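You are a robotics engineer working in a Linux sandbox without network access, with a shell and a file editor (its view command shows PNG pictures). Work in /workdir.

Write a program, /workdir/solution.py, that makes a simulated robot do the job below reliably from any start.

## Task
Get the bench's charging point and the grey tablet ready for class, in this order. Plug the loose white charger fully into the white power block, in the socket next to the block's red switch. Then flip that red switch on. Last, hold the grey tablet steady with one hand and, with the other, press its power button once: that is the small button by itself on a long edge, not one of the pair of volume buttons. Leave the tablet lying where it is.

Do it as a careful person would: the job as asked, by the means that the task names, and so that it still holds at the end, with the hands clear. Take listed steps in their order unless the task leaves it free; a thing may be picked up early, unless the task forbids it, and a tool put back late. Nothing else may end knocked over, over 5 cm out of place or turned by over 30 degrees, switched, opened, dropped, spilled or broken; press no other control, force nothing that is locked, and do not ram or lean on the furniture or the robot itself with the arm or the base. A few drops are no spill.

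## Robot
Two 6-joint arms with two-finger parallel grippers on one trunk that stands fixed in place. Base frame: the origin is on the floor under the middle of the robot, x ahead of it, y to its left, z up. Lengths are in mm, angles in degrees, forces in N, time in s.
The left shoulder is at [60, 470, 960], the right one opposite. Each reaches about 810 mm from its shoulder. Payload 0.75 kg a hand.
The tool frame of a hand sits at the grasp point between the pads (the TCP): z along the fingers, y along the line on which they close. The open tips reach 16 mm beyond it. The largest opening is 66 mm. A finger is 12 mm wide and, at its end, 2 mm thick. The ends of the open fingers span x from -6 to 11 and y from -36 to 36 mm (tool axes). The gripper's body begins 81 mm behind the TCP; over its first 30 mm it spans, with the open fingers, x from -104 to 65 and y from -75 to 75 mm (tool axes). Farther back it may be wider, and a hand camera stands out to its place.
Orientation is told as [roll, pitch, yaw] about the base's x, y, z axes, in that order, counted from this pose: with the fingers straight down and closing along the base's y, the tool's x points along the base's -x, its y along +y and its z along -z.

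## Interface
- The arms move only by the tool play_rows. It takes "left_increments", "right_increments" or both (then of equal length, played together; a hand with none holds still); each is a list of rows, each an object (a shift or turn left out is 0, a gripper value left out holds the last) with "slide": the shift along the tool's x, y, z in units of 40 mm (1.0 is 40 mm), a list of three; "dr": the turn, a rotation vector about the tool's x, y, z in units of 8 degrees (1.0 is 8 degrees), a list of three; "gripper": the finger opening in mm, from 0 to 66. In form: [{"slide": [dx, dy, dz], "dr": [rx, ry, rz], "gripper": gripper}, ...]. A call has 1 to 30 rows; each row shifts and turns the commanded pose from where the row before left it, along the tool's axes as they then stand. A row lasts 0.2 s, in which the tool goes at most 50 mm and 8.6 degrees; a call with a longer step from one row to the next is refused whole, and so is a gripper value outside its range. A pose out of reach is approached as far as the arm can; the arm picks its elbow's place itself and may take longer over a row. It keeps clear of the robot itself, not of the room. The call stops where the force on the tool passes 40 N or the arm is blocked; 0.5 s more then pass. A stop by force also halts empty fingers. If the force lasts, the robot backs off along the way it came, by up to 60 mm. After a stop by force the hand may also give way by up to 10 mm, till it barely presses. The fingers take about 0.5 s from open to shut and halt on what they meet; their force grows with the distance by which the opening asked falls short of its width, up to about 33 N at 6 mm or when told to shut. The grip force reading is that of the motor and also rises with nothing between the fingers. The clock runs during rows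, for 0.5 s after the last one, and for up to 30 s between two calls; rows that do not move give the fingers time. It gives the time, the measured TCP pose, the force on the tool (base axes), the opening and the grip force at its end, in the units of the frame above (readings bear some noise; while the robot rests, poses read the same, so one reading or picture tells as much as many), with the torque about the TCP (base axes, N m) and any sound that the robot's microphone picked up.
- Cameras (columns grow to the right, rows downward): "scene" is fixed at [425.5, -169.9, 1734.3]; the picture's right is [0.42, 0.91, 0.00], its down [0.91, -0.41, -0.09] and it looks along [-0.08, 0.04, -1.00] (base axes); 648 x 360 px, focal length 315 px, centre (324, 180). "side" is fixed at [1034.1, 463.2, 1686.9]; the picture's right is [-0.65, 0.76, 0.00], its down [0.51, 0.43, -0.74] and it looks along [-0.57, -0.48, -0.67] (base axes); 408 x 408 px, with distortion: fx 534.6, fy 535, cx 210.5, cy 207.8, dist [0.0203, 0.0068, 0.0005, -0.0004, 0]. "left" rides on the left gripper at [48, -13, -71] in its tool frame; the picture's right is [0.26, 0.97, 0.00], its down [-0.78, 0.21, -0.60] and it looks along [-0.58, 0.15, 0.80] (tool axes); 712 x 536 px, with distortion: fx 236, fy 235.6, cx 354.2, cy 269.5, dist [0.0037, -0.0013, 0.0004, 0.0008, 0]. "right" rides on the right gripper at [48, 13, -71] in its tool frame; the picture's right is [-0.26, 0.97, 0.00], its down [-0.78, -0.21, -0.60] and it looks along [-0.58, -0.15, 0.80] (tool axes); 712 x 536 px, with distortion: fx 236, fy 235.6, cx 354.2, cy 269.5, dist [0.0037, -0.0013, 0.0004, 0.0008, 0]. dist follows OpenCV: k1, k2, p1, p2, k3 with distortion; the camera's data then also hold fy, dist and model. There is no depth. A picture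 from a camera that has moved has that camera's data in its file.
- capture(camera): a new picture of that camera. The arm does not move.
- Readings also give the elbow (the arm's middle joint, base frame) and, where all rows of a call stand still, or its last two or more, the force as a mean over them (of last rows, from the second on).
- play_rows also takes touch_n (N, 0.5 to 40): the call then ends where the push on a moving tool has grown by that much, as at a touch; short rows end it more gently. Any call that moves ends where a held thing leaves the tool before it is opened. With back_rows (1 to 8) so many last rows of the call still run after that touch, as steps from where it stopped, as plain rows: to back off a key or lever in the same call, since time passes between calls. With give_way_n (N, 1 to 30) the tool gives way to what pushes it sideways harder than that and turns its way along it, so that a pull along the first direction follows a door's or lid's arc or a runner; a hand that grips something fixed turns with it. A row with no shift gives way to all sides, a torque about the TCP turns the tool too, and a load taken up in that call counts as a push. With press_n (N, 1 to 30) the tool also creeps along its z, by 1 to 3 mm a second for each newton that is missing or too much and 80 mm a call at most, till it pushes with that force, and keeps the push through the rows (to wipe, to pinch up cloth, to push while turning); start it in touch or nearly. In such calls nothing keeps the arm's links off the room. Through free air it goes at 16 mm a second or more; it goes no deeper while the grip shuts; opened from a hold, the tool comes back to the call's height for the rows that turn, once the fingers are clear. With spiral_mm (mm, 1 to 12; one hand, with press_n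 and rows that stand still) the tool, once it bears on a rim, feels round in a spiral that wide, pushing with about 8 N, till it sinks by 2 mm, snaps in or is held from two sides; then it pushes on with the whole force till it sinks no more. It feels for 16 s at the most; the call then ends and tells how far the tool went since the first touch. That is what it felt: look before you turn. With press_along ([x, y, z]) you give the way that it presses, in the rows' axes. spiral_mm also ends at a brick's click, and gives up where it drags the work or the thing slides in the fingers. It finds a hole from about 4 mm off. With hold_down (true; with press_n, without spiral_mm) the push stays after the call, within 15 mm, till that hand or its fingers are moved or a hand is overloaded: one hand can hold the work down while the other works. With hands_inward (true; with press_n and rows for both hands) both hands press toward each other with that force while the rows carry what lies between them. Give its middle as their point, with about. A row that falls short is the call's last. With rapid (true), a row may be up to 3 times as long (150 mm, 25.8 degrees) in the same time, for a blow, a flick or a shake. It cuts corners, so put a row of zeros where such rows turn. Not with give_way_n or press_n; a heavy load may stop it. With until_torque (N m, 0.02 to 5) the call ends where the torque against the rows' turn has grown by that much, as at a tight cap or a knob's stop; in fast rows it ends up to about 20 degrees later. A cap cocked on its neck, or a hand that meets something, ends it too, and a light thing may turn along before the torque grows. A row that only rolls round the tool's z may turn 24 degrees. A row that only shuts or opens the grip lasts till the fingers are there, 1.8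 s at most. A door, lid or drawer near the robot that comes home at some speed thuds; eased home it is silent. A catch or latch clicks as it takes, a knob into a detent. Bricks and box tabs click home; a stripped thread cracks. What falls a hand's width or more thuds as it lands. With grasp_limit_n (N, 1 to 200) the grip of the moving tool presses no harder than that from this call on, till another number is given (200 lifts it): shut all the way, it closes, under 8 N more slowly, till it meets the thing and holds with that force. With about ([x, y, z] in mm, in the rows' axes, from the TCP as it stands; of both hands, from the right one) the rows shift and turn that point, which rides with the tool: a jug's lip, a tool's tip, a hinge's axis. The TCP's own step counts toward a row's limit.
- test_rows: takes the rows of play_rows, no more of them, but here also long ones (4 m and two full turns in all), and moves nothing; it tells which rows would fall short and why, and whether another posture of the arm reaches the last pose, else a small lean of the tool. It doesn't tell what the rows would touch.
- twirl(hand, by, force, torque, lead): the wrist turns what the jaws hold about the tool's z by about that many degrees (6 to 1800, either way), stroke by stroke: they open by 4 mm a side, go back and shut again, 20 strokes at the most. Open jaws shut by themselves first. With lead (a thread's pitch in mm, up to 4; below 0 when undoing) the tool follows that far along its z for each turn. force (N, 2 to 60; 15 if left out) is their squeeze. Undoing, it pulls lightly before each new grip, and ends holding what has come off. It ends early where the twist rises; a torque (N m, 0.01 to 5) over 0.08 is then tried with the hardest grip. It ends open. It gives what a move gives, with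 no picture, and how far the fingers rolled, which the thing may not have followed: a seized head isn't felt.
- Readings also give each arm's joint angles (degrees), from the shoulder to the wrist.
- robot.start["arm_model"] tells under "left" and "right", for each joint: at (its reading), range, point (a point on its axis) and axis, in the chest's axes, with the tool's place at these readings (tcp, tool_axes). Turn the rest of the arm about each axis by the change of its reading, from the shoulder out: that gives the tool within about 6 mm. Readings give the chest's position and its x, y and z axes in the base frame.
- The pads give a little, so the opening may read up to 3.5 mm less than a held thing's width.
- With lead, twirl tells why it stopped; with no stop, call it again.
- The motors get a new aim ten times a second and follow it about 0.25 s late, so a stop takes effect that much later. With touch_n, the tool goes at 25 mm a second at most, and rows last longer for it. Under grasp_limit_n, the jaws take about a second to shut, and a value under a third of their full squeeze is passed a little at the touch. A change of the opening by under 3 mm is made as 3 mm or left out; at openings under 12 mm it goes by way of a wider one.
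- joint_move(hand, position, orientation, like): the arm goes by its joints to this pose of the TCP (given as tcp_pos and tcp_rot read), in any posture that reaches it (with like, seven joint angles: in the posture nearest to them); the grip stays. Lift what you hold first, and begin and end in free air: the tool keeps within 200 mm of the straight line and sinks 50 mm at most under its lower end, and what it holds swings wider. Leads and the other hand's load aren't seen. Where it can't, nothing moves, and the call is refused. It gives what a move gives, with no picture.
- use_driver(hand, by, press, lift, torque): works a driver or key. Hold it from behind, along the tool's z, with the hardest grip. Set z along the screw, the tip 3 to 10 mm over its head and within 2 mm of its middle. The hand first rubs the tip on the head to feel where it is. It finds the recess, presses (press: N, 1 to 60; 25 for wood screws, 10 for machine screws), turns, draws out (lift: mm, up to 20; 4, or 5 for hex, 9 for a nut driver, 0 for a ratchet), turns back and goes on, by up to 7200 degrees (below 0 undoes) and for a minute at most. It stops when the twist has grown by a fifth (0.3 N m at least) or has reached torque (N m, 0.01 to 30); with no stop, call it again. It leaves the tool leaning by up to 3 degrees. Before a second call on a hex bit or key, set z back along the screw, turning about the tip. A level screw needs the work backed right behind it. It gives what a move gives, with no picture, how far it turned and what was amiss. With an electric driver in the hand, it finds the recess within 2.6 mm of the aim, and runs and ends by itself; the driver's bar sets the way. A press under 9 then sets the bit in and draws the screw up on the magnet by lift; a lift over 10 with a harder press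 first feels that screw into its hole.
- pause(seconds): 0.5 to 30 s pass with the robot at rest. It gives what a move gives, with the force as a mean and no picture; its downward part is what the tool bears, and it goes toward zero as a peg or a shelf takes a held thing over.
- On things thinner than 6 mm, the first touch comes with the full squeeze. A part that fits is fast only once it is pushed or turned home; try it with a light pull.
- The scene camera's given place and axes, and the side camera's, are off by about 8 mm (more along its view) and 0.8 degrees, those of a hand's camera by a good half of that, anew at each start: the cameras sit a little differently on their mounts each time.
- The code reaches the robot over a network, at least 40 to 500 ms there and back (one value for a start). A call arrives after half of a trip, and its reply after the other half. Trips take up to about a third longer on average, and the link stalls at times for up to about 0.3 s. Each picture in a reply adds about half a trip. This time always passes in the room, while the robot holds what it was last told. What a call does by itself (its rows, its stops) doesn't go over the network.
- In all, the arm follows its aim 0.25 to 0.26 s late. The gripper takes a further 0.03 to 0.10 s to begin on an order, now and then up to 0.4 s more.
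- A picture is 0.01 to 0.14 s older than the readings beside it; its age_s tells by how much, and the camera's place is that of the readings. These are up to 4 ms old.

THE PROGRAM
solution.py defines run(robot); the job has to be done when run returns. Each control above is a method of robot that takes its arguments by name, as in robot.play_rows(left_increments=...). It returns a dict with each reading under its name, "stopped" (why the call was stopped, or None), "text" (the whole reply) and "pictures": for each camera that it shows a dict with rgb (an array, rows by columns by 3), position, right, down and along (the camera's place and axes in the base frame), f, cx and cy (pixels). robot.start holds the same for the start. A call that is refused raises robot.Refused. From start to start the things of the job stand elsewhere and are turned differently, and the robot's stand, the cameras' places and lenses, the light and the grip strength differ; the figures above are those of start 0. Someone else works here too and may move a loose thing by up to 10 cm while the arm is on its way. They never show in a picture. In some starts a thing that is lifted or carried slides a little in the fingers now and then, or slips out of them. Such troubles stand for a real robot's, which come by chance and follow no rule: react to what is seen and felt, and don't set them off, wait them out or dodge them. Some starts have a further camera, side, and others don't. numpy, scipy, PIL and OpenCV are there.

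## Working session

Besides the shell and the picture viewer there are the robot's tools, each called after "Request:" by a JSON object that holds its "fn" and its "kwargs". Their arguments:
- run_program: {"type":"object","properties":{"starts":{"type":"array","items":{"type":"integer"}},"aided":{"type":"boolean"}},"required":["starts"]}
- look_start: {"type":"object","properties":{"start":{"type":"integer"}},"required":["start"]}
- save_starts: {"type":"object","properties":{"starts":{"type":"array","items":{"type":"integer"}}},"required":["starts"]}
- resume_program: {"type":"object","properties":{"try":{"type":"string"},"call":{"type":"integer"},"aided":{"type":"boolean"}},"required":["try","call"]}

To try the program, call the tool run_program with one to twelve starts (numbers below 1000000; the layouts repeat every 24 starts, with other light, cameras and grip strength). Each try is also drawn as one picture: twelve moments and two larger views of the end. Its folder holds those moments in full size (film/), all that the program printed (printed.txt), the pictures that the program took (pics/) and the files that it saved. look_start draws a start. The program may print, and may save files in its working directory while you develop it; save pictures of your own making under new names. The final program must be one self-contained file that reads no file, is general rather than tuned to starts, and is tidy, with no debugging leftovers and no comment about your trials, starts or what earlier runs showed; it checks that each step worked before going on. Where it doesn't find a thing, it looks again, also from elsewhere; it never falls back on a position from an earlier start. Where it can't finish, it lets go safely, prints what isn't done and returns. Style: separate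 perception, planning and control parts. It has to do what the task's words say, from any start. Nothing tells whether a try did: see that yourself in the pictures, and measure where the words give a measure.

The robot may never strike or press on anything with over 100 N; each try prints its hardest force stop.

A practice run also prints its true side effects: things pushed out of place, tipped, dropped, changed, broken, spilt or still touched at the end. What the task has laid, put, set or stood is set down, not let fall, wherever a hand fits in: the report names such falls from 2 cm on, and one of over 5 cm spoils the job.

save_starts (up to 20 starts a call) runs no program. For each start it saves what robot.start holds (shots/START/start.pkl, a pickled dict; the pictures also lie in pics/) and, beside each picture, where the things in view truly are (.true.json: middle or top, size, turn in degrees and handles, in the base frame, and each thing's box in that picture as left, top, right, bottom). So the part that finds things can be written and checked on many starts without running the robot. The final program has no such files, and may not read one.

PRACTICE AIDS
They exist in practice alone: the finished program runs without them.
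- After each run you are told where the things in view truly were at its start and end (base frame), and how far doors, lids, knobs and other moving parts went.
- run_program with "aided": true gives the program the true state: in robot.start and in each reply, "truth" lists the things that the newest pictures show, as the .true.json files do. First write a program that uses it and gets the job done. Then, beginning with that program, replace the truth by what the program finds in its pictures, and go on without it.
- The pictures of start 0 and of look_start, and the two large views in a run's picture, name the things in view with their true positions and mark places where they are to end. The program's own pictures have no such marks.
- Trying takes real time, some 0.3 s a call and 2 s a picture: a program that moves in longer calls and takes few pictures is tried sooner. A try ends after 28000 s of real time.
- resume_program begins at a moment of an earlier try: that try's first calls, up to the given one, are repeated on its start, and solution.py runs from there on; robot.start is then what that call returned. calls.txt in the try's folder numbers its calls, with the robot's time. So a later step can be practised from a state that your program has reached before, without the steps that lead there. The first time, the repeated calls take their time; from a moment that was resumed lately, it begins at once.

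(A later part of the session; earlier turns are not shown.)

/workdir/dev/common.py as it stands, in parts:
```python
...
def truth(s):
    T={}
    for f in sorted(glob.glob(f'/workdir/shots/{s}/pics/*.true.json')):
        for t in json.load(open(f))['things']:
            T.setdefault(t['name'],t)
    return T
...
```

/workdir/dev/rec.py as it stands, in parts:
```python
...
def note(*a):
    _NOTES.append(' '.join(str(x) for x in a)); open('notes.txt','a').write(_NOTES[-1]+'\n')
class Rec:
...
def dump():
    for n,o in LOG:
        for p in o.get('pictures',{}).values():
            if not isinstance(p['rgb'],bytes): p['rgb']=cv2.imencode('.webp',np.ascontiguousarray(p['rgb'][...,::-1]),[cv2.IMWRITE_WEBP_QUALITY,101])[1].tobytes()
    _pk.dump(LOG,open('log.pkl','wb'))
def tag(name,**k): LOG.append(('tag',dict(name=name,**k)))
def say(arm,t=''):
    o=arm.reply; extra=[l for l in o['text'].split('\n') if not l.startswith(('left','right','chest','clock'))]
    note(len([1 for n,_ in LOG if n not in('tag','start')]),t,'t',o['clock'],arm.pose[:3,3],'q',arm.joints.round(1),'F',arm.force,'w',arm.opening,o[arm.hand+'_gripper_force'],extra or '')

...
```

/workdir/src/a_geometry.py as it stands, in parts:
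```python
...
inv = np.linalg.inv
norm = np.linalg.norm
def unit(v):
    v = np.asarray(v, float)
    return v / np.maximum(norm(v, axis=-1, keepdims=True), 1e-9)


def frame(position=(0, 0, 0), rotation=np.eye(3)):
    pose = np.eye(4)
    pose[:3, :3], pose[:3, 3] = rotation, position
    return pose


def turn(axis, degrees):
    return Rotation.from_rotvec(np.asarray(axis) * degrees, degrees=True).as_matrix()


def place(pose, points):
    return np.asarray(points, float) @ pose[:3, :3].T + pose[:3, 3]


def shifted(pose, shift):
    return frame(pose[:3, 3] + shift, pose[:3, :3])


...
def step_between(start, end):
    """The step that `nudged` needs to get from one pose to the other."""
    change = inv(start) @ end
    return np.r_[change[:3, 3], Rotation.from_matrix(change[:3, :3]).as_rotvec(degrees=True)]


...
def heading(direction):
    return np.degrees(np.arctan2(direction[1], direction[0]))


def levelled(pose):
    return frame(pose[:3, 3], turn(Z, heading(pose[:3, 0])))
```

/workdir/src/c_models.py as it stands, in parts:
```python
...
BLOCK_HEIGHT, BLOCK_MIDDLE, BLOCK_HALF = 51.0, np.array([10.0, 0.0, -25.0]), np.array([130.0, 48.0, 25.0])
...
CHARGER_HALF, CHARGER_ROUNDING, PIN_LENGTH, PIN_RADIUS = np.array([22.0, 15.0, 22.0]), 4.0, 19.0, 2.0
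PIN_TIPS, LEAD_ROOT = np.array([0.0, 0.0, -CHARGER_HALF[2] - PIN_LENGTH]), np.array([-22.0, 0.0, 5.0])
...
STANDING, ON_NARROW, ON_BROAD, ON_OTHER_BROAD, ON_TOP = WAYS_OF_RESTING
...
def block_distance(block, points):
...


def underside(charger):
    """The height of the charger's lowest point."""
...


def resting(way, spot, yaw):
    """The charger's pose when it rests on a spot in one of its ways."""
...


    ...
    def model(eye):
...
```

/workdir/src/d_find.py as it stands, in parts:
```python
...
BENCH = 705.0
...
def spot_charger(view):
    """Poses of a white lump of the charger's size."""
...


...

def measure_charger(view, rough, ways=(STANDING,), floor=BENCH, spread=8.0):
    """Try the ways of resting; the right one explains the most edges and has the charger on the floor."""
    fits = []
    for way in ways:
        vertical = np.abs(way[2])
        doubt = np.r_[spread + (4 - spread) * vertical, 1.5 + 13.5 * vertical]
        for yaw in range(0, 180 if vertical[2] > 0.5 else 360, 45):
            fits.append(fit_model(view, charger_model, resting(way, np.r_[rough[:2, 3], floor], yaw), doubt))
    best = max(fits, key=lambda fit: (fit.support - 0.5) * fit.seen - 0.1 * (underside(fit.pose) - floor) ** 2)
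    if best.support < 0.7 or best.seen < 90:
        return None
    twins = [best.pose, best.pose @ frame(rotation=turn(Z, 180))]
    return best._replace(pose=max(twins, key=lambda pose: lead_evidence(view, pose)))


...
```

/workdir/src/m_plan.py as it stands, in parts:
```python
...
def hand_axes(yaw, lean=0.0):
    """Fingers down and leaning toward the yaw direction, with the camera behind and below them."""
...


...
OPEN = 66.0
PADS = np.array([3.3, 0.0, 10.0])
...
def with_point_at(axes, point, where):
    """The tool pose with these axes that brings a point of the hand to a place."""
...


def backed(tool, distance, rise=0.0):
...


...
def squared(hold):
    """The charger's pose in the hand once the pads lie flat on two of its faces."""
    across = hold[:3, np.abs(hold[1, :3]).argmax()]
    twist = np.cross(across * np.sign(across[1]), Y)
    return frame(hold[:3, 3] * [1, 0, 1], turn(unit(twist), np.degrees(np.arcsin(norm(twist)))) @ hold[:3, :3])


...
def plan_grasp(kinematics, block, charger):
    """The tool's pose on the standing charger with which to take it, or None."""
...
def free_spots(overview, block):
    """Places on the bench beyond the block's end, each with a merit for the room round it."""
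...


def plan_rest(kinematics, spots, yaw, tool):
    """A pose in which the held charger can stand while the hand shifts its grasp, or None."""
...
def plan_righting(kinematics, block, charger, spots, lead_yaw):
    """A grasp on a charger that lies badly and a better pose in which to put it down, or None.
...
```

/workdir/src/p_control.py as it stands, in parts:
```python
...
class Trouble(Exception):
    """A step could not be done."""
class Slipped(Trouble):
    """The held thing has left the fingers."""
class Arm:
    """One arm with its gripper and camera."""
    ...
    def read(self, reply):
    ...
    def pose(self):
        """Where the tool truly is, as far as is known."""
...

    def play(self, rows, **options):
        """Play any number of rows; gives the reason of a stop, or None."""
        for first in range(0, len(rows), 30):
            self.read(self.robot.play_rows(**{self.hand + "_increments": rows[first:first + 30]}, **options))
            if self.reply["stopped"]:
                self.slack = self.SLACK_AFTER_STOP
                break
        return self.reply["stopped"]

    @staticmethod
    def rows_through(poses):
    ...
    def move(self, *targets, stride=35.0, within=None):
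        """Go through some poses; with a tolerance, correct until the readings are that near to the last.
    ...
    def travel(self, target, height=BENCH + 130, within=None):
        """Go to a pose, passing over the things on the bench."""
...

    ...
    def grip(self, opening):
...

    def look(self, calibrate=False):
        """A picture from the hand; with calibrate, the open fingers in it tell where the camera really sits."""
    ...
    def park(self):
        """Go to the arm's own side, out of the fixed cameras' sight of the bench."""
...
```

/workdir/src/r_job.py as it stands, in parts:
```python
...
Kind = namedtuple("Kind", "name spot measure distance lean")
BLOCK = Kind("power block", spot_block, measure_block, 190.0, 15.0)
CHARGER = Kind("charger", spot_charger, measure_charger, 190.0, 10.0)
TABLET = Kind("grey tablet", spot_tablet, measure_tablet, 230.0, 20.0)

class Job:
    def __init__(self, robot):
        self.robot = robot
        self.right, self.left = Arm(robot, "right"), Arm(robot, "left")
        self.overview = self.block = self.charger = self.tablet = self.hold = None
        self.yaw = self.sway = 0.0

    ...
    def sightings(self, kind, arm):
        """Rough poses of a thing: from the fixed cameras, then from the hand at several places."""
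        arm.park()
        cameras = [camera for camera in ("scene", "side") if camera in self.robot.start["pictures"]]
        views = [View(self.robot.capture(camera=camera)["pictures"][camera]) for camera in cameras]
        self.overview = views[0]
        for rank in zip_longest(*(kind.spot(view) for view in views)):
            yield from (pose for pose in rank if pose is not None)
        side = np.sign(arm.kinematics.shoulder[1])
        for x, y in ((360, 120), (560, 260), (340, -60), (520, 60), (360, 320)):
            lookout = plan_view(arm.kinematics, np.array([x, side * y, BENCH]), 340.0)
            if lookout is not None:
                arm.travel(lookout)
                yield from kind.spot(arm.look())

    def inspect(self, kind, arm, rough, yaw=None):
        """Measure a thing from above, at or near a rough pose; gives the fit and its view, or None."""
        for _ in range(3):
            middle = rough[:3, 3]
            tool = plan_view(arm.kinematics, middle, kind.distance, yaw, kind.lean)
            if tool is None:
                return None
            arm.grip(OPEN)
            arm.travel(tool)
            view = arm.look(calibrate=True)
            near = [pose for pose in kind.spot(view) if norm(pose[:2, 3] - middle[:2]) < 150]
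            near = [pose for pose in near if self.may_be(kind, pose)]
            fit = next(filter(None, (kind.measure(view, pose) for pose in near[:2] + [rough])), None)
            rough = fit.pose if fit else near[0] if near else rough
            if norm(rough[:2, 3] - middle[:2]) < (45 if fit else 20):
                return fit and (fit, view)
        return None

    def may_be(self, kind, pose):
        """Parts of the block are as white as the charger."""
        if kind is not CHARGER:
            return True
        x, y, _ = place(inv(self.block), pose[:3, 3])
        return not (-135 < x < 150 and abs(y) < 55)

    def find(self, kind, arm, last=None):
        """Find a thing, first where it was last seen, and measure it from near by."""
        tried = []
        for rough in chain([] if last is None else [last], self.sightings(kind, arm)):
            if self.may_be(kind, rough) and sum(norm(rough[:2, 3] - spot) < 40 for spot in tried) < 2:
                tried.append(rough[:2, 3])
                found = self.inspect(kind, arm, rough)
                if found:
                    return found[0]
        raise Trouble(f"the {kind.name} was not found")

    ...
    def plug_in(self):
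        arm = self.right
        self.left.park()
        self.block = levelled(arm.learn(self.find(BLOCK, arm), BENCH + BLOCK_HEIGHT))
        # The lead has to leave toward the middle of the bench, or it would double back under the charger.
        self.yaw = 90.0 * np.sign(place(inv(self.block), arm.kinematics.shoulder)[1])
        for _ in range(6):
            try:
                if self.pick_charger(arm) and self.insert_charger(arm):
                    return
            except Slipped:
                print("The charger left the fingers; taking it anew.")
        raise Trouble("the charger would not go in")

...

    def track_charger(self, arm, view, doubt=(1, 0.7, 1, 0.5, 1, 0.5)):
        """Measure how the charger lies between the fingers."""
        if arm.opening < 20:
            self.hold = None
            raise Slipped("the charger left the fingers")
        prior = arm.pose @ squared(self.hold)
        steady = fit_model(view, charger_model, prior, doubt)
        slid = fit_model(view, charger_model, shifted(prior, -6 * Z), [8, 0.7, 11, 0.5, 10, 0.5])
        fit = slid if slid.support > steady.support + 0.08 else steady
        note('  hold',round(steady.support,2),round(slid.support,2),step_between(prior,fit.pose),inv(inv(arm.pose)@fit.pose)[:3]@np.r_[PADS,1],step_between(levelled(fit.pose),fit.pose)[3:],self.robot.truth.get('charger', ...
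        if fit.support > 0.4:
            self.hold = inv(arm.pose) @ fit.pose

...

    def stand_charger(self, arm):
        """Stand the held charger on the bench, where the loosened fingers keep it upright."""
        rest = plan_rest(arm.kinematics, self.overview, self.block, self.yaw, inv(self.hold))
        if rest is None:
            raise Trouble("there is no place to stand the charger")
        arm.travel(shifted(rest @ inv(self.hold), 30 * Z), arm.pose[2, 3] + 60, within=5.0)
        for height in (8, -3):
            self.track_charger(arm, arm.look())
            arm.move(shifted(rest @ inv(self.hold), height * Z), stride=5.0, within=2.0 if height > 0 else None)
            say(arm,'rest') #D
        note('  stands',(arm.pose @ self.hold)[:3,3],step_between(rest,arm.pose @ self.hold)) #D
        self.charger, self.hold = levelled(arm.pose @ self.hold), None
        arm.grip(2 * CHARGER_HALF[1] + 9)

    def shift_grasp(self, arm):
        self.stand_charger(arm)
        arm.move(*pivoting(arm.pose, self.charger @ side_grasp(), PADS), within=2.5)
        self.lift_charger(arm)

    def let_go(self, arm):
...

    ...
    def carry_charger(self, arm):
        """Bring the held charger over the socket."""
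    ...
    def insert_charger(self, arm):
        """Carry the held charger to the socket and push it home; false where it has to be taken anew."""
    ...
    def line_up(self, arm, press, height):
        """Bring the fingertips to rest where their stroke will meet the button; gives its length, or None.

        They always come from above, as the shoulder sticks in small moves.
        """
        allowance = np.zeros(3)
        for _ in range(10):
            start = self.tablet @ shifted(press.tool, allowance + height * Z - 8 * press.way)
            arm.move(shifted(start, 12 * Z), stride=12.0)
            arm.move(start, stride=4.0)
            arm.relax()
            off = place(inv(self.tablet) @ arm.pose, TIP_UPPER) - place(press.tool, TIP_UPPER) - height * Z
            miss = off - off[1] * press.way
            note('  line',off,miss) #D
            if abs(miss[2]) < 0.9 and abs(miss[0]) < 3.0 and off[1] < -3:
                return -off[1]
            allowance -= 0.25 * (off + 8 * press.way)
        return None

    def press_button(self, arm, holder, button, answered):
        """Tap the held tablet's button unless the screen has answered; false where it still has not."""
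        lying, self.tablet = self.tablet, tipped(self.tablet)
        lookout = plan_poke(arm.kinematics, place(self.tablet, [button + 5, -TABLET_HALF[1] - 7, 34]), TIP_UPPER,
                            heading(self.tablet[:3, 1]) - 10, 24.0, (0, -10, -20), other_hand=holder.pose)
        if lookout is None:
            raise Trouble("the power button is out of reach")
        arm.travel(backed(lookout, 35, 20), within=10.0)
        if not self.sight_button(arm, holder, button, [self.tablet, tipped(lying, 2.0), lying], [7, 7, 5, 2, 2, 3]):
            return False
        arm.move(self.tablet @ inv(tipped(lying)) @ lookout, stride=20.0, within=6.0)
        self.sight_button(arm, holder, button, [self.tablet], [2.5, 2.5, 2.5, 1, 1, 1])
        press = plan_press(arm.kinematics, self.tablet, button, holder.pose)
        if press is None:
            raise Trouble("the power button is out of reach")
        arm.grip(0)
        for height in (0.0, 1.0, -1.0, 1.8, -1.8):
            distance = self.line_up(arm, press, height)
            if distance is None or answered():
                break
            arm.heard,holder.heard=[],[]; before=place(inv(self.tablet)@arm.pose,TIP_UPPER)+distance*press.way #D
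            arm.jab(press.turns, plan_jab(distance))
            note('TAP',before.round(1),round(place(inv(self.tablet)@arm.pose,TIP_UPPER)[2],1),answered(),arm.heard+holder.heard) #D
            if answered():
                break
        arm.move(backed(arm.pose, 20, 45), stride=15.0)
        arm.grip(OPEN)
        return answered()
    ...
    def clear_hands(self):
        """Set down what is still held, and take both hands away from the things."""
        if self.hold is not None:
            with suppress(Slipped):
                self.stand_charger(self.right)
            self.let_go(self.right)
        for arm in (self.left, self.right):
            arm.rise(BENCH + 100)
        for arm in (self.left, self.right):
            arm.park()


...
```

```bash
cd /workdir; python3 - <<'E'
def rep(a,b):
    global s
    assert s.count(a)==1,(a,s.count(a)); s=s.replace(a,b)
p='src/a_geometry.py'; s=open(p).read()
s+='''

def aligned(pose, direction, most=90.0):
    """The pose turned until its nearest axis lies along a direction, if that takes no more than an angle."""
    axis = pose[:3, np.abs(direction @ pose[:3, :3]).argmax()]
    twist = np.cross(axis * np.sign(axis @ direction), direction)
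    angle = np.degrees(np.arcsin(norm(twist)))
    return frame(pose[:3, 3], turn(unit(twist), angle) @ pose[:3, :3]) if angle <= most else pose


def own_doubt(pose, doubt):
    """The doubt in a pose's place and turn, told in its own axes instead of the base's."""
    return np.sqrt(np.reshape(doubt, (2, 3)) ** 2 @ pose[:3, :3] ** 2).ravel()
'''
open(p,'w').write(s)

p='src/m_plan.py'; s=open(p).read()
rep('''    across = hold[:3, np.abs(hold[1, :3]).argmax()]
    twist = np.cross(across * np.sign(across[1]), Y)
    return frame(hold[:3, 3] * [1, 0, 1], turn(unit(twist), np.degrees(np.arcsin(norm(twist)))) @ hold[:3, :3])
''','''    return aligned(shifted(hold, -hold[1, 3] * Y), Y)
''')
open(p,'w').write(s)

p='src/d_find.py'; s=open(p).read()
i,j=s.index("def measure_charger"),s.index("    best = max(fits, key=lambda fit: (fit.support - 0.5)")
s=s[:i]+'''def measure_charger(view, rough, floor, fallen):
    """Fit a standing or a fallen charger; the right way of resting explains most edges and meets the floor."""
    ways = (STANDING, ON_NARROW, ON_BROAD, ON_TOP) if fallen else (STANDING,)
    doubt = [14, 14, 4, 4, 4, 15] if fallen else [8, 8, 4, 1.5, 1.5, 15]
    guesses = [resting(way, np.r_[rough[:2, 3], floor], yaw) for way in ways
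               for yaw in range(0, 180 if abs(way[2, 2]) > 0.5 else 360, 45)]
    fits = [fit_model(view, charger_model, guess, own_doubt(guess, doubt)) for guess in guesses]
'''+s[j:]
open(p,'w').write(s)

p='src/p_control.py'; s=open(p).read()
rep('''                self.slack = self.SLACK_AFTER_STOP
                break
''','''                self.slack = self.SLACK_AFTER_STOP
                if "left the tool" in self.reply["stopped"]:
                    raise Slipped("the held thing left the fingers")
                break
''')
open(p,'w').write(s)

p='src/r_job.py'; s=open(p).read()
rep('''CHARGER = Kind("charger", spot_charger, measure_charger, 190.0, 10.0)
''','')
rep('''            near = [pose for pose in near if self.may_be(kind, pose)]
''','')
i,j=s.index("    def may_be("),s.index("    def find(")
s=s[:i]+s[j:]
rep('''    def find(self, kind, arm, last=None):
        """Find a thing, first where it was last seen, and measure it from near by."""
        tried = []
        for rough in chain([] if last is None else [last], self.sightings(kind, arm)):
            if self.may_be(kind, rough) and sum(''','''    def find(self, kind, arm, *guesses):
        """Find a thing, first where it is thought to be, and measure it from near by."""
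        tried = []
        for rough in chain(guesses, self.sightings(kind, arm)):
            if rough is not None and sum(''')
rep("            yield from (pose for pose in rank if pose is not None)\n","            yield from rank\n")
i,j=s.index("        for _ in range(6):\n            try:"),s.index("    def track_charger")
s=s[:i]+'''        for _ in range(10):
            try:
                if self.pick_charger(arm) and self.insert_charger(arm):
                    return
            except Slipped:
                print("The charger slipped in the fingers; taking it anew.")
                if self.hold is not None:
                    self.charger, self.hold = arm.pose @ self.hold, None
        raise Trouble("the charger would not go in")

    def find_charger(self, arm):
        """Once the hand has been at the charger, it may lie in any way, also on the block."""
        fallen = self.charger is not None

        def spot(view):
            return [pose for pose in spot_charger(view) if block_distance(self.block, pose[:3, 3]) > 10]

        def measure(view, rough):
            on_block = block_distance(self.block, np.r_[rough[:2, 3], BENCH + BLOCK_HEIGHT / 2]) == 0
            return measure_charger(view, rough, BENCH + BLOCK_HEIGHT * on_block, fallen)

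        guesses = [self.charger]
        if fallen and block_distance(self.block, self.charger[:3, 3]) < 120:
            guesses += [self.block @ frame(x * X) for x in (0, 45, -45, 90, -90)]
        self.settle_charger(arm, self.find(Kind("charger", spot, measure, 190.0, 10.0), arm, *guesses), learn=True)

    def settle_charger(self, arm, fit, learn):
        """Take in where the resting charger is seen; where it stands on the bench, the arm can learn from it."""
        learn = learn and fit.pose[2, 2] > 0.98 and abs(underside(fit.pose) - BENCH) < 15
        self.charger = aligned(arm.learn(fit, BENCH - PIN_TIPS[2]) if learn else fit.pose, Z, 8.0)

    def pick_charger(self, arm):
        """Take the standing charger; false where it has moved, or lay so that it had to be put down anew."""
        self.find_charger(arm)
        grasp = plan_grasp(arm.kinematics, self.block, self.charger) if self.charger[2, 2] > 0.95 else None
        rest = None
        if grasp is None:
            plan = plan_righting(arm.kinematics, self.block, self.charger, self.free_spots(), self.yaw)
            if plan is None:
                raise Trouble("the charger is out of reach")
            grasp, rest = plan
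        note('grasp',grasp[:3,1],grasp[:3,2],self.charger[:3,3],'up',self.charger[2,:3],round(heading(self.charger[:3,0])),'rest',rest is not None and (rest[:3,3],rest[2,:3]),arm.offsets.values,self.robot.truth.get('charger')) #D
        if not self.approach_charger(arm, grasp):
            return False
        self.lift_charger(arm)
        if rest is not None:
            self.put_charger_down(arm, rest)
            self.let_go(arm)
        return rest is None

    def approach_charger(self, arm, grasp):
        """Steer the open fingers round the charger by sight; false where it is no longer there."""
        arm.travel(backed(self.charger @ grasp, 65, 15), BENCH + 165)
        for distance, doubt in [(25, [7, 7, 5, 1.5, 1.5, 4]), (0, [3, 3, 3, 1, 1, 2])] + [(0, [2, 2, 2, 1, 1, 1.5])] * 3:
            fit = fit_model(arm.look(), charger_model, self.charger, own_doubt(self.charger, doubt))
            note('  approach',round(fit.support,2),fit.seen,step_between(self.charger,fit.pose),step_between(fit.pose @ grasp, arm.pose)) #D
            if fit.support < (0.6 if distance else 0.45):
                arm.move(backed(arm.pose, 40, 20), stride=15.0)
                return False
            self.settle_charger(arm, fit, learn=distance > 0)
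            miss = step_between(self.charger @ grasp, arm.pose)
            if abs(miss[1]) < 1.2 and norm(miss[:3]) < 3.5:
                break
            arm.move(backed(self.charger @ grasp, distance), stride=12.0, within=4.0 if distance else 1.5)
        return True

    def lift_charger(self, arm):
        """Shut the fingers round the charger and raise it a little; it is put back where it slides far."""
        self.hold = inv(arm.pose) @ self.charger
        arm.grip(0)
        say(arm,'shut') #D
        arm.move(shifted(arm.pose, 25 * Z), stride=12.0)
        self.track_charger(arm, arm.look(), [2, 0.7, 2, 0.5, 2, 0.5])
        raised = (arm.pose @ self.hold)[2, 3] - self.charger[2, 3]
        if place(inv(self.hold), PADS)[2] > CHARGER_HALF[2] - 10:
            arm.move(shifted(arm.pose, -raised * Z), stride=8.0)
            self.let_go(arm)
            raise Slipped("the charger hangs by its edge")

'''+s[j:]
rep('''            self.hold = None
            raise Slipped("the charger left the fingers")''','''            raise Slipped("the charger left the fingers")''')
i,j=s.index("    def stand_charger"),s.index("    def shift_grasp")
s=s[:i]+'''    def free_spots(self):
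        return free_spots(self.overview, self.block)

    def put_charger_down(self, arm, rest):
        """Lower the held charger into a resting pose and loosen the fingers, which still keep it from tipping."""
        arm.travel(shifted(rest @ inv(self.hold), 30 * Z), BENCH + 130, within=5.0)
        for height in (8, -3):
            self.track_charger(arm, arm.look())
            arm.move(shifted(rest @ inv(self.hold), height * Z), stride=5.0, within=2.0 if height > 0 else None)
            say(arm,'rest') #D
        note('  stands',(arm.pose @ self.hold)[:3,3],step_between(rest,arm.pose @ self.hold)) #D
        self.charger, self.hold = aligned(arm.pose @ self.hold, Z), None
        arm.grip(arm.opening + 10)

    def stand_charger(self, arm):
        rest = plan_rest(arm.kinematics, self.free_spots(), self.yaw, inv(self.hold))
        if rest is None:
            raise Trouble("there is no place to stand the charger")
        self.put_charger_down(arm, rest)

'''+s[j:]
rep('''                self.stand_charger(self.right)''','''                self.put_charger_down(self.right, self.charger)''')
open(p,'w').write(s)
E
cd dev; cat > e34.py <<'E'
def run(robot):
    robot=Rec(robot); job=Job(robot); arm=job.right; rng=np.random.default_rng(int(abs(arm.joints[0])*100))
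    try:
        job.left.park(); job.block=levelled(arm.learn(job.find(BLOCK,arm),BENCH+BLOCK_HEIGHT)); job.yaw=90.
        drops=0
        for _ in range(16):
            try:
                if not job.pick_charger(arm): continue
                note('HELD',robot.n,arm.reply['clock'])
                if drops==len(PLACES): break
                if PLACES[drops]=='block':
                    job.carry_charger(arm); arm.move(shifted(arm.pose,np.r_[rng.uniform(-30,10),rng.uniform(-10,25),rng.uniform(-10,5)]))
                else:
                    tool=with_point_at(turn(X,rng.uniform(-20,20))@hand_axes(rng.uniform(-60,90),rng.uniform(0,40)),PADS,np.array([rng.uniform(300,450),rng.uniform(-200,-60),835.]))
                    arm.travel(tool)
                drops+=1; job.charger,job.hold=arm.pose@job.hold,None; arm.grip(OPEN); robot.pause(seconds=1); robot.capture(camera='scene')
                note('DROP',job.charger[:3,3],robot.truth.get('charger'))
            except Slipped as e:
                note('SLIPPED',e)
                if job.hold is not None: job.charger,job.hold=arm.pose@job.hold,None
        job.clear_hands()
    except Trouble as t: print('TROUBLE',t)
    finally: dump()
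PLACES=['bench','bench','bench','block']
_look=Arm.look
def _l(self,*a,**k):
    v=_look(self,*a,**k); tag('look',hand=self.hand,pose=v.pose,tool=self.pose,opening=self.opening); return v
Arm.look=_l
_fit=fit_model
def fit_model(view,model,prior,sigma,*a,**k):
    f=_fit(view,model,prior,sigma,*a,**k); tag('fit',model=model.__qualname__.split('.')[0],prior=prior,sigma=sigma,fit=tuple(f),view=view.pose); return f
E
./mk.sh e34.py
```

```text
(no output)
```

Request:
{"fn": "run_program", "kwargs": {"starts": [113,114], "aided": true}}

```text
start 113: the program ran to its end; ended at 762 s after 422 calls; force stops 0; side effects: none; picture: runs/064_start113/film.png
truly, at the start (base frame, mm): charger middle [362.0, -39.0, 736.0], turned -40.0 degrees; desk socket middle [627.0, -235.0, 746.0], turned -90.0 degrees; power block switch middle [547.0, -230.0, 748.0], turned to -12.0 degrees (shut -12.0, open 12.0); tablet middle [340.0, 120.0, 710.0], turned 90.0 degrees; grey tablet power button middle [418.0, 52.0, 712.0], slid to -0.0 (shut 0.0, open 0.0); charging plug middle [465.0, 101.0, 708.0], turned 0.0 degrees; charging lead middle [490.0, -23.0, 711.0]
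truly, at the end (base frame, mm): charger middle [390.0, -174.0, 720.0], turned 92.0 degrees; desk socket middle [627.0, -235.0, 746.0], turned -90.0 degrees; power block switch middle [547.0, -230.0, 748.0], turned to -12.0 degrees (shut -12.0, open 12.0); tablet middle [340.0, 120.0, 710.0], turned 90.0 degrees; grey tablet power button middle [418.0, 52.0, 712.0], slid to -0.0 (shut 0.0, open 0.0); tablet middle [510.0, 615.0, 710.0], turned 176.0 degrees; charging lead middle [459.0, -103.0, 712.0]; charging plug middle [466.0, 101.0, 708.0], turned -5.0 degrees
truly, parts that move: power block switch turns from -12 (shut) to 12 (open) degrees: -12 at the start, -12 to -12 on the way, -12 at the end; grey tablet power button slides from 0 (shut) to 0 (open) mm: -0 at the start, -0 to -0 on the way, -0 at the end; spray bottle trigger turns from 0 (shut) to 20 (open) degrees: -0 at the start, -0 to -0 on the way, -0 at the end; grey tablet volume down button slides from 0 (shut) to 0 (open) mm: -0 at the start, -0 to -0 on the way, -0 at the end; grey tablet volume up button slides from 0 (shut) to 0 (open) mm: -0 at the start, -0 to -0 on the way, -0 at the end

start 114: the program ran to its end; ended at 804 s after 440 calls; force stops 0; side effects: none; picture: runs/064_start114/film.png
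truly, at the start (base frame, mm): charger middle [306.0, -75.0, 736.0], turned -6.0 degrees; desk socket middle [577.0, -235.0, 746.0], turned -90.0 degrees; power block switch middle [497.0, -230.0, 748.0], turned to -12.0 degrees (shut -12.0, open 12.0); tablet middle [290.0, 120.0, 710.0], turned 90.0 degrees; charging plug middle [415.0, 101.0, 708.0], turned 0.0 degrees; charging lead middle [416.0, -15.0, 710.0]; spray bottle trigger middle [730.0, 63.0, 930.0], turned to -0.0 degrees (shut 0.0, open 20.0); spray bottle middle [730.0, 100.0, 840.0], turned 90.0 degrees
truly, at the end (base frame, mm): charger middle [326.0, -226.0, 720.0], turned -30.0 degrees; desk socket middle [577.0, -235.0, 746.0], turned -90.0 degrees; power block switch middle [497.0, -230.0, 748.0], turned to -12.0 degrees (shut -12.0, open 12.0); tablet middle [290.0, 120.0, 710.0], turned 90.0 degrees; tablet middle [460.0, 615.0, 710.0], turned 176.0 degrees; charging plug middle [417.0, 99.0, 708.0], turned -22.0 degrees; charging lead middle [372.0, -74.0, 712.0]; highlighter middle [671.0, 315.0, 713.0], turned 95.0 degrees; pen middle [680.0, 375.0, 710.0], turned -4.0 degrees; notebook middle [675.0, 500.0, 711.0], turned -93.0 degrees
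truly, parts that move: power block switch turns from -12 (shut) to 12 (open) degrees: -12 at the start, -12 to -12 on the way, -12 at the end; spray bottle trigger turns from 0 (shut) to 20 (open) degrees: -0 at the start, -0 to -0 on the way, -0 at the end; grey tablet power button slides from 0 (shut) to 0 (open) mm: -0 at the start, -0 to -0 on the way, -0 at the end; grey tablet volume down button slides from 0 (shut) to 0 (open) mm: -0 at the start, -0 to -0 on the way, -0 at the end; grey tablet volume up button slides from 0 (shut) to 0 (open) mm: -0 at the start, -0 to -0 on the way, -0 at the end
```

```bash
cd /workdir; cat > dev/rb.sh <<'E'
#!/bin/bash
for d in /workdir/runs/$1*; do echo "== $(basename $d)"; grep -E "^(grasp|HELD|DROP|SLIP|  stands)|approach 0\.[0-5]" $d/notes.txt | sed -E "s/'name': 'charger', //; s/'size': \[[^]]*\], //; s/array//g; s/'centre'://; s/'foot_top_z':.*//; s/\[ ?0\. +[^]]*\] \{/{/; s/([0-9])\.[0-9]+([],} ])/\1\2/2g; s/  +/ /g" | cut -c1-200; done
E
chmod +x dev/rb.sh; sed -i 's/; s\/(\[0-9\])\\.\[0-9\]+(\[\],} \])\/\\1\\2\/2g//' dev/rb.sh; dev/rb.sh 064
```

```text
== 064_start113
grasp [-0. -1. 0.] [-0.64 0. -0.77] [371.55 -38.15 744.49] up [0. 0. 1.] -42 rest False { [362.0, -39.0, 736.0], 'yaw': -40.0, 'tilt': 0, 
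HELD 56 35.8
DROP [ 335.68 -191.82 845.35] { [364.0, -274.0, 720.0], 'yaw': -46.0, 'tilt': 90, 
grasp [1. 0. 0.] [ 0. -0.71 -0.71] [ 364.49 -282.14 721.41] up [ 0. 1. -0.] -48 rest (([ 403.13, -177.6 , 746. ]), ([0., 0., 1.])) { [364.0, -274.0, 720.0], 'yaw': -46.0, 'tilt': 90, 
SLIPPED the held thing left the fingers
grasp [-1. 0. 0.] [ 0. -0.99 -0.11] [ 395.47 -315.4 721.66] up [0.13 0.99 0.11] -8 rest (([ 403.13, -177.6 , 720. ]), ([0., 1., 0.])) { [391.0, -303.0, 720.0], 'yaw': -5.0, 'tilt': 90, 
 stands [ 406.25 -176.14 721. ] [ 1.47 1. 3.12 -0.8 0.3 0.41]
grasp [-1. 0. 0.] [ 0. -1. 0.] [ 408.63 -173.94 720.9 ] up [ 0. 1. -0.] 90 rest (([ 403.13, -177.6 , 720. ]), ([0., 1., 0.])) { [392.0, -172.0, 720.0], 'yaw': 92.0, 'tilt': 90, 
SLIPPED the held thing left the fingers
grasp [-1. 0. 0.] [ 0. 0.71 -0.71] [ 368.12 -212.22 721.84] up [ 0. -1. -0.] -178 rest (([ 403.13, -177.6 , 746. ]), ([0., 0., 1.])) { [360.0, -202.0, 720.0], 'yaw': 5.0, 'tilt': 90, 
 stands [ 405.75 -176.82 745.4 ] [ 2.66 -0.63 -0.6 0.07 -0.29 0.02]
grasp [1. 0. 0.] [ 0. -1. 0.] [ 417.27 -138.79 723.02] up [ 0. 1. -0.] 143 rest (([ 403.13, -177.6 , 720. ]), ([0., 1., 0.])) { [403.0, -144.0, 724.0], 'yaw': 144.0, 'tilt': 95, 
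 stands [ 405.77 -175.88 721.57] [ 1.72 1.57 2.64 -0.67 0.11 0.39]
grasp [-1. 0. 0.] [ 0. -1. -0.] [ 408.57 -175.03 720.2 ] up [-0. 1. 0.] 88 rest (([ 403.13, -177.6 , 720. ]), ([0., 1., 0.])) { [392.0, -172.0, 720.0], 'yaw': 89.0, 'tilt': 90, 
 stands [ 407.31 -174.34 721.41] [ 3.26 1.41 4.18 -0.95 0.2 0.63]
grasp [-1. 0. 0.] [ 0. -1. -0.] [ 410.33 -171.87 720.54] up [-0. 1. 0.] 92 rest (([ 403.13, -177.6 , 720. ]), ([0., 1., 0.])) { [393.0, -170.0, 720.0], 'yaw': 92.0, 'tilt': 90, 
SLIPPED the held thing left the fingers
grasp [-1. 0. 0.] [ 0. -1. 0.] [ 406.65 -172.97 720.64] up [-0. 1. -0.] 88 rest (([ 403.13, -177.6 , 720. ]), ([0., 1., 0.])) { [390.0, -171.0, 720.0], 'yaw': 88.0, 'tilt': 90, 
 stands [ 403.48 -175.95 719.32] [ 1.65 -0.68 0.35 -0.29 -0.07 -0.03]
grasp [-1. 0. 0.] [ 0. -1. -0.] [ 405.03 -174.7 720.04] up [-0. 1. 0.] 90 rest (([ 403.13, -177.6 , 720. ]), ([0., 1., 0.])) { [388.0, -173.0, 720.0], 'yaw': 91.0, 'tilt': 90, 
 stands [ 402.35 -177.66 719.09] [-0.05 -0.91 -0.78 0.11 -0.25 0.2 ]
grasp [-1. 0. 0.] [ 0. -1. 0.] [ 404.1 -176.64 720.45] up [ 0. 1. -0.] 90 rest (([ 403.13, -177.6 , 720. ]), ([0., 1., 0.])) { [387.0, -174.0, 720.0], 'yaw': 91.0, 'tilt': 90, 
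 stands [ 403.75 -176.94 719.2 ] [ 0.67 -0.8 0.62 -0.34 -0.28 0.12]
grasp [-1. 0. 0.] [ 0. -1. 0.] [ 405.55 -175.71 720.39] up [ 0. 1. -0.] 91 rest (([ 403.13, -177.6 , 720. ]), ([0., 1., 0.])) { [389.0, -174.0, 720.0], 'yaw': 91.0, 'tilt': 90, 
 stands [ 403.49 -176.64 720.68] [0.96 0.68 0.36 0.01 0.01 0.32]
grasp [-1. 0. 0.] [ 0. -1. 0.] [ 405.71 -175.66 720.22] up [ 0. 1. -0.] 91 rest (([ 403.13, -177.6 , 720. ]), ([0., 1., 0.])) { [389.0, -174.0, 720.0], 'yaw': 92.0, 'tilt': 90, 
 stands [ 404.22 -177.43 718.88] [ 0.17 -1.12 1.09 0.05 0.31 -0.04]
grasp [-1. 0. 0.] [ 0. -1. 0.] [ 406.4 -176.07 719.76] up [-0. 1. -0.] 91 rest (([ 403.13, -177.6 , 720. ]), ([0., 1., 0.])) { [389.0, -174.0, 720.0], 'yaw': 92.0, 'tilt': 90, 
SLIPPED the held thing left the fingers
grasp [-1. 0. 0.] [ 0. -0.98 -0.18] [ 366.59 -203.86 719.48] up [0.08 0.98 0.18] 18 rest (([ 403.13, -177.6 , 720. ]), ([0., 1., 0.])) { [354.0, -195.0, 720.0], 'yaw': 20.0, 'tilt': 90, 
 stands [ 403.97 -176.77 722.3 ] [ 0.83 2.3 0.84 -0.14 -0.18 0.33]
grasp [-1. 0. 0.] [ 0. -1. -0.] [ 406.73 -175.47 720.21] up [-0. 1. 0.] 90 rest (([ 403.13, -177.6 , 720. ]), ([0., 1., 0.])) { [389.0, -173.0, 720.0], 'yaw': 91.0, 'tilt': 90, 
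 stands [ 404.48 -177.5 718.96] [ 0.11 -1.04 1.34 -0.13 0.16 -0.1 ]
== 064_start114
grasp [-0. -1. 0.] [-0.64 0. -0.77] [311.48 -75.24 743.53] up [0. 0. 1.] -3 rest False { [306.0, -75.0, 736.0], 'yaw': -6.0, 'tilt': 0, 
HELD 47 31.4
DROP [ 333.69 -121.52 848.8 ] { [388.0, -188.0, 727.0], 'yaw': 10.0, 'tilt': 90, 
grasp [ 0. -1. 0.] [-0.71 0. 0.71] [ 404.92 -188.5 727.28] up [ 1. -0. -0.] 0 rest (([ 348.02, -189.13, 727. ]), ([ 0., 0., -1.])) { [388.0, -188.0, 727.0], 'yaw': 10.0, 'tilt': 90, 
 stands [ 349.05 -184.91 729.22] [ 4.22 1.03 -2.22 -0.49 0.55 -0.34]
grasp [ 0. -1. 0.] [0.71 0. 0.71] [ 348.96 -184.69 726.93] up [-0. 0. -1.] -89 rest (([ 348.02, -189.13, 727. ]), ([-1., 0., 0.])) { [341.0, -184.0, 736.0], 'yaw': -90.0, 'tilt': 180, 
 stands [ 352.64 -187.24 727.84] [-0.84 -4.62 1.89 0.16 -0.5 -0.9 ]
grasp [0. 1. 0.] [-0.71 0. -0.71] [ 350.14 -192.21 732.34] up [ 1. -0. -0.] 177 rest (([ 348.02, -189.13, 746. ]), ([0., 0., 1.])) { [344.0, -200.0, 727.0], 'yaw': 127.0, 'tilt': 90, 
 stands [ 347.81 -188.69 745.44] [ 0.44 0.21 -0.56 -0.24 -0.07 -0.31]
grasp [-1. 0. 0.] [ 0. 0.71 -0.71] [ 347.23 -175.44 722.07] up [ 0. -1. -0.] 10 rest (([ 348.02, -189.13, 746. ]), ([0., 0., 1.])) { [341.0, -182.0, 722.0], 'yaw': -168.0, 'tilt': 83, 
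 approach 0.54 154 [-0.95 -2.74 -5.97 0.64 0.25 -0.12] [-7.01 -0.31 -2.86 0.35 0.45 -0.47]
 approach 0.53 159 [-1.92 -4.63 -0.36 -0.11 4.59 -0.48] [-3.32 -0.88 2.9 2.87 0.14 -3.54]
 stands [ 350.8 -186.42 746.93] [ 3.76 0.95 0.93 0.53 -0.82 -0.24]
grasp [-1. 0. 0.] [ 0. -1. -0.] [ 373.92 -153.13 723.23] up [0. 1. 0.] 117 rest (([ 348.02, -189.13, 720. ]), ([0., 1., 0.])) { [359.0, -156.0, 724.0], 'yaw': 117.0, 'tilt': 93, 
 stands [ 349.09 -185.57 720.35] [ 3.56 0.35 1.07 -0.77 -0.09 0.47]
grasp [-0.98 -0. 0.21] [-0.15 -0.71 -0.69] [ 349.27 -185.19 719.81] up [-0. 1. 0.] 90 rest (([ 348.02, -189.13, 746. ]), ([0., 0., 1.])) { [332.0, -184.0, 720.0], 'yaw': 89.0, 'tilt': 90, 
 stands [ 349.38 -188.48 747.17] [ 1.5 -0.12 1.17 -0.09 -0.29 0.17]
grasp [-0.98 -0. -0.21] [ 0.15 -0.71 -0.69] [ 379.89 -229.58 720.18] up [ 0. 1. -0.] 43 rest (([ 348.02, -189.13, 746. ]), ([0., 0., 1.])) { [367.0, -223.0, 720.0], 'yaw': 40.0, 'tilt': 90, 
 stands [ 349.12 -187.89 746.77] [-0.33 -1.62 0.77 -0.71 -0.16 -0.21]
grasp [-1. 0. 0.] [ 0. 0.71 -0.71] [ 337.07 -198.59 723.5 ] up [-0. -1. 0.] -169 rest (([ 348.02, -189.13, 746. ]), ([0., 0., 1.])) { [329.0, -188.0, 720.0], 'yaw': -169.0, 'tilt': 90, 
 stands [ 350.82 -186.41 747.72] [ 3.78 0.96 1.72 0.3 -0.82 -0.28]
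grasp [-1. 0. 0.] [ 0. -0.71 -0.71] [ 325.27 -149.78 718.88] up [0. 1. 0.] 177 rest (([ 348.02, -189.13, 746. ]), ([0., 0., 1.])) { [316.0, -158.0, 720.0], 'yaw': -3.0, 'tilt': 90, 
 stands [ 351.32 -187.16 747.22] [-1.87 -3.36 1.22 -1.01 0.27 0.22]
grasp [1. 0. 0.] [ 0. -1. -0.] [ 357.65 -167.83 722.55] up [-0. 1. 0.] 137 rest (([ 348.02, -189.13, 720. ]), ([0., 1., 0.])) { [344.0, -174.0, 723.0], 'yaw': -44.0, 'tilt': 84, 
 stands [ 349.45 -187.39 721.15] [ 1.74 1.15 1.43 -0.37 0.41 0.26]
grasp [-0.98 -0. 0.21] [-0.15 -0.71 -0.69] [ 349.08 -187.18 721.7 ] up [0. 1. 0.] 90 rest (([ 348.02, -189.13, 746. ]), ([0., 0., 1.])) { [332.0, -186.0, 722.0], 'yaw': -91.0, 'tilt': 90, 
 stands [ 348.77 -188.52 746.76] [ 0.95 0.15 0.76 -0.13 -0.45 0.29]
grasp [-1. 0. 0.] [ 0. 1. -0.] [ 363.78 -204.16 720.05] up [-0. -1. 0.] -119 rest (([ 348.02, -189.13, 720. ]), ([ 0., -1., 0.])) { [349.0, -199.0, 720.0], 'yaw': -120.0, 'tilt': 90, 
 stands [ 349.91 -188.07 720.52] [-0.02 -0.52 -2.16 -0.7 0.07 -0.24]
grasp [1. 0. 0.] [ 0. 0.71 -0.71] [ 349.23 -188.23 720.34] up [ 0. -1. 0.] 118 rest (([ 348.02, -189.13, 746. ]), ([0., 0., 1.])) { [349.0, -183.0, 720.0], 'yaw': 117.0, 'tilt': 90, 
 stands [ 351.69 -186.22 746.6 ] [-3.67 -2.91 0.6 -0.17 0.68 0.22]
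grasp [-1. 0. 0.] [ 0. -1. 0.] [ 331.03 -216.6 721.28] up [-0. 1. -0.] -52 rest (([ 348.02, -189.13, 720. ]), ([0., 1., 0.])) { [330.0, -210.0, 720.0], 'yaw': 127.0, 'tilt': 90, 
 stands [ 349.26 -187.83 719.31] [ 1.3 -0.69 1.24 -0.42 -0.12 0.47]
grasp [-1. 0. 0.] [ 0. -0.71 -0.71] [ 349.18 -188.3 719.31] up [-0. 1. 0.] 89 rest (([ 348.02, -189.13, 746. ]), ([0., 0., 1.])) { [332.0, -187.0, 720.0], 'yaw': -93.0, 'tilt': 90, 
 stands [ 351.27 -187.31 746.76] [-1.91 -3.2 0.76 -0.51 0.05 -0.42]
```

```bash
cd /workdir; ls; ls dev src; wc -l src/*; cat dev/mk.sh
```

```text
__pycache__
dev
pics
runs
shots
solution.py
src
start0
dev:
a.png
after.py
b.png
base.py
base2.py
brief.sh
common.py
e1.py
e10.py
e11.py
e12.py
e13.py
e14.py
e15.py
e16.py
e17.py
e18.py
e19.py
e2.py
e20.py
e21.py
e22.py
e23.py
e24.py
e25.py
e26.py
e27.py
e28.py
e29.py
e3.py
e30.py
e31.py
e32.py
e34.py
e4.py
e5.py
e6.py
e7.py
e8.py
e9.py
ends.py
fingerfit.py
fol.py
kin.py
last.py
lib.py
mk.sh
mkres.py
mont.py
rb.sh
rec.py
show.py
src_030
src_037
src_047
src_058
src_063
t1.py
t10.py
t11.py
t12.py
t13.py
t14.py
t15.py
t16.py
t17.py
t18.py
t19.py
t2.py
t20.py
t21.py
t22.py
t23.py
t24.py
t25.py
t26.py
t3.py
t30.py
t31.py
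t32.py
t33.py
t34.py
t35.py
t36.py
t37.py
t38.py
t39.py
t4.py
t40.py
t41.py
t42.py
t43.py
t44.py
t45.py
t5.py
t50.py
t51.py
t52.py
t53.py
t6.py
t7.py
t8.py
t9.py
vis0.py
zoom.py

src:
a_geometry.py
b_view.py
c_models.py
d_find.py
m_plan.py
p_control.py
r_job.py
   85 src/a_geometry.py
  217 src/b_view.py
  124 src/c_models.py
  178 src/d_find.py
  334 src/m_plan.py
  206 src/p_control.py
  507 src/r_job.py
 1651 total
#!/bin/bash
cd /workdir; cat src/[a-y]_*.py dev/rec.py dev/$1 > solution.py; python3 -m py_compile solution.py
```

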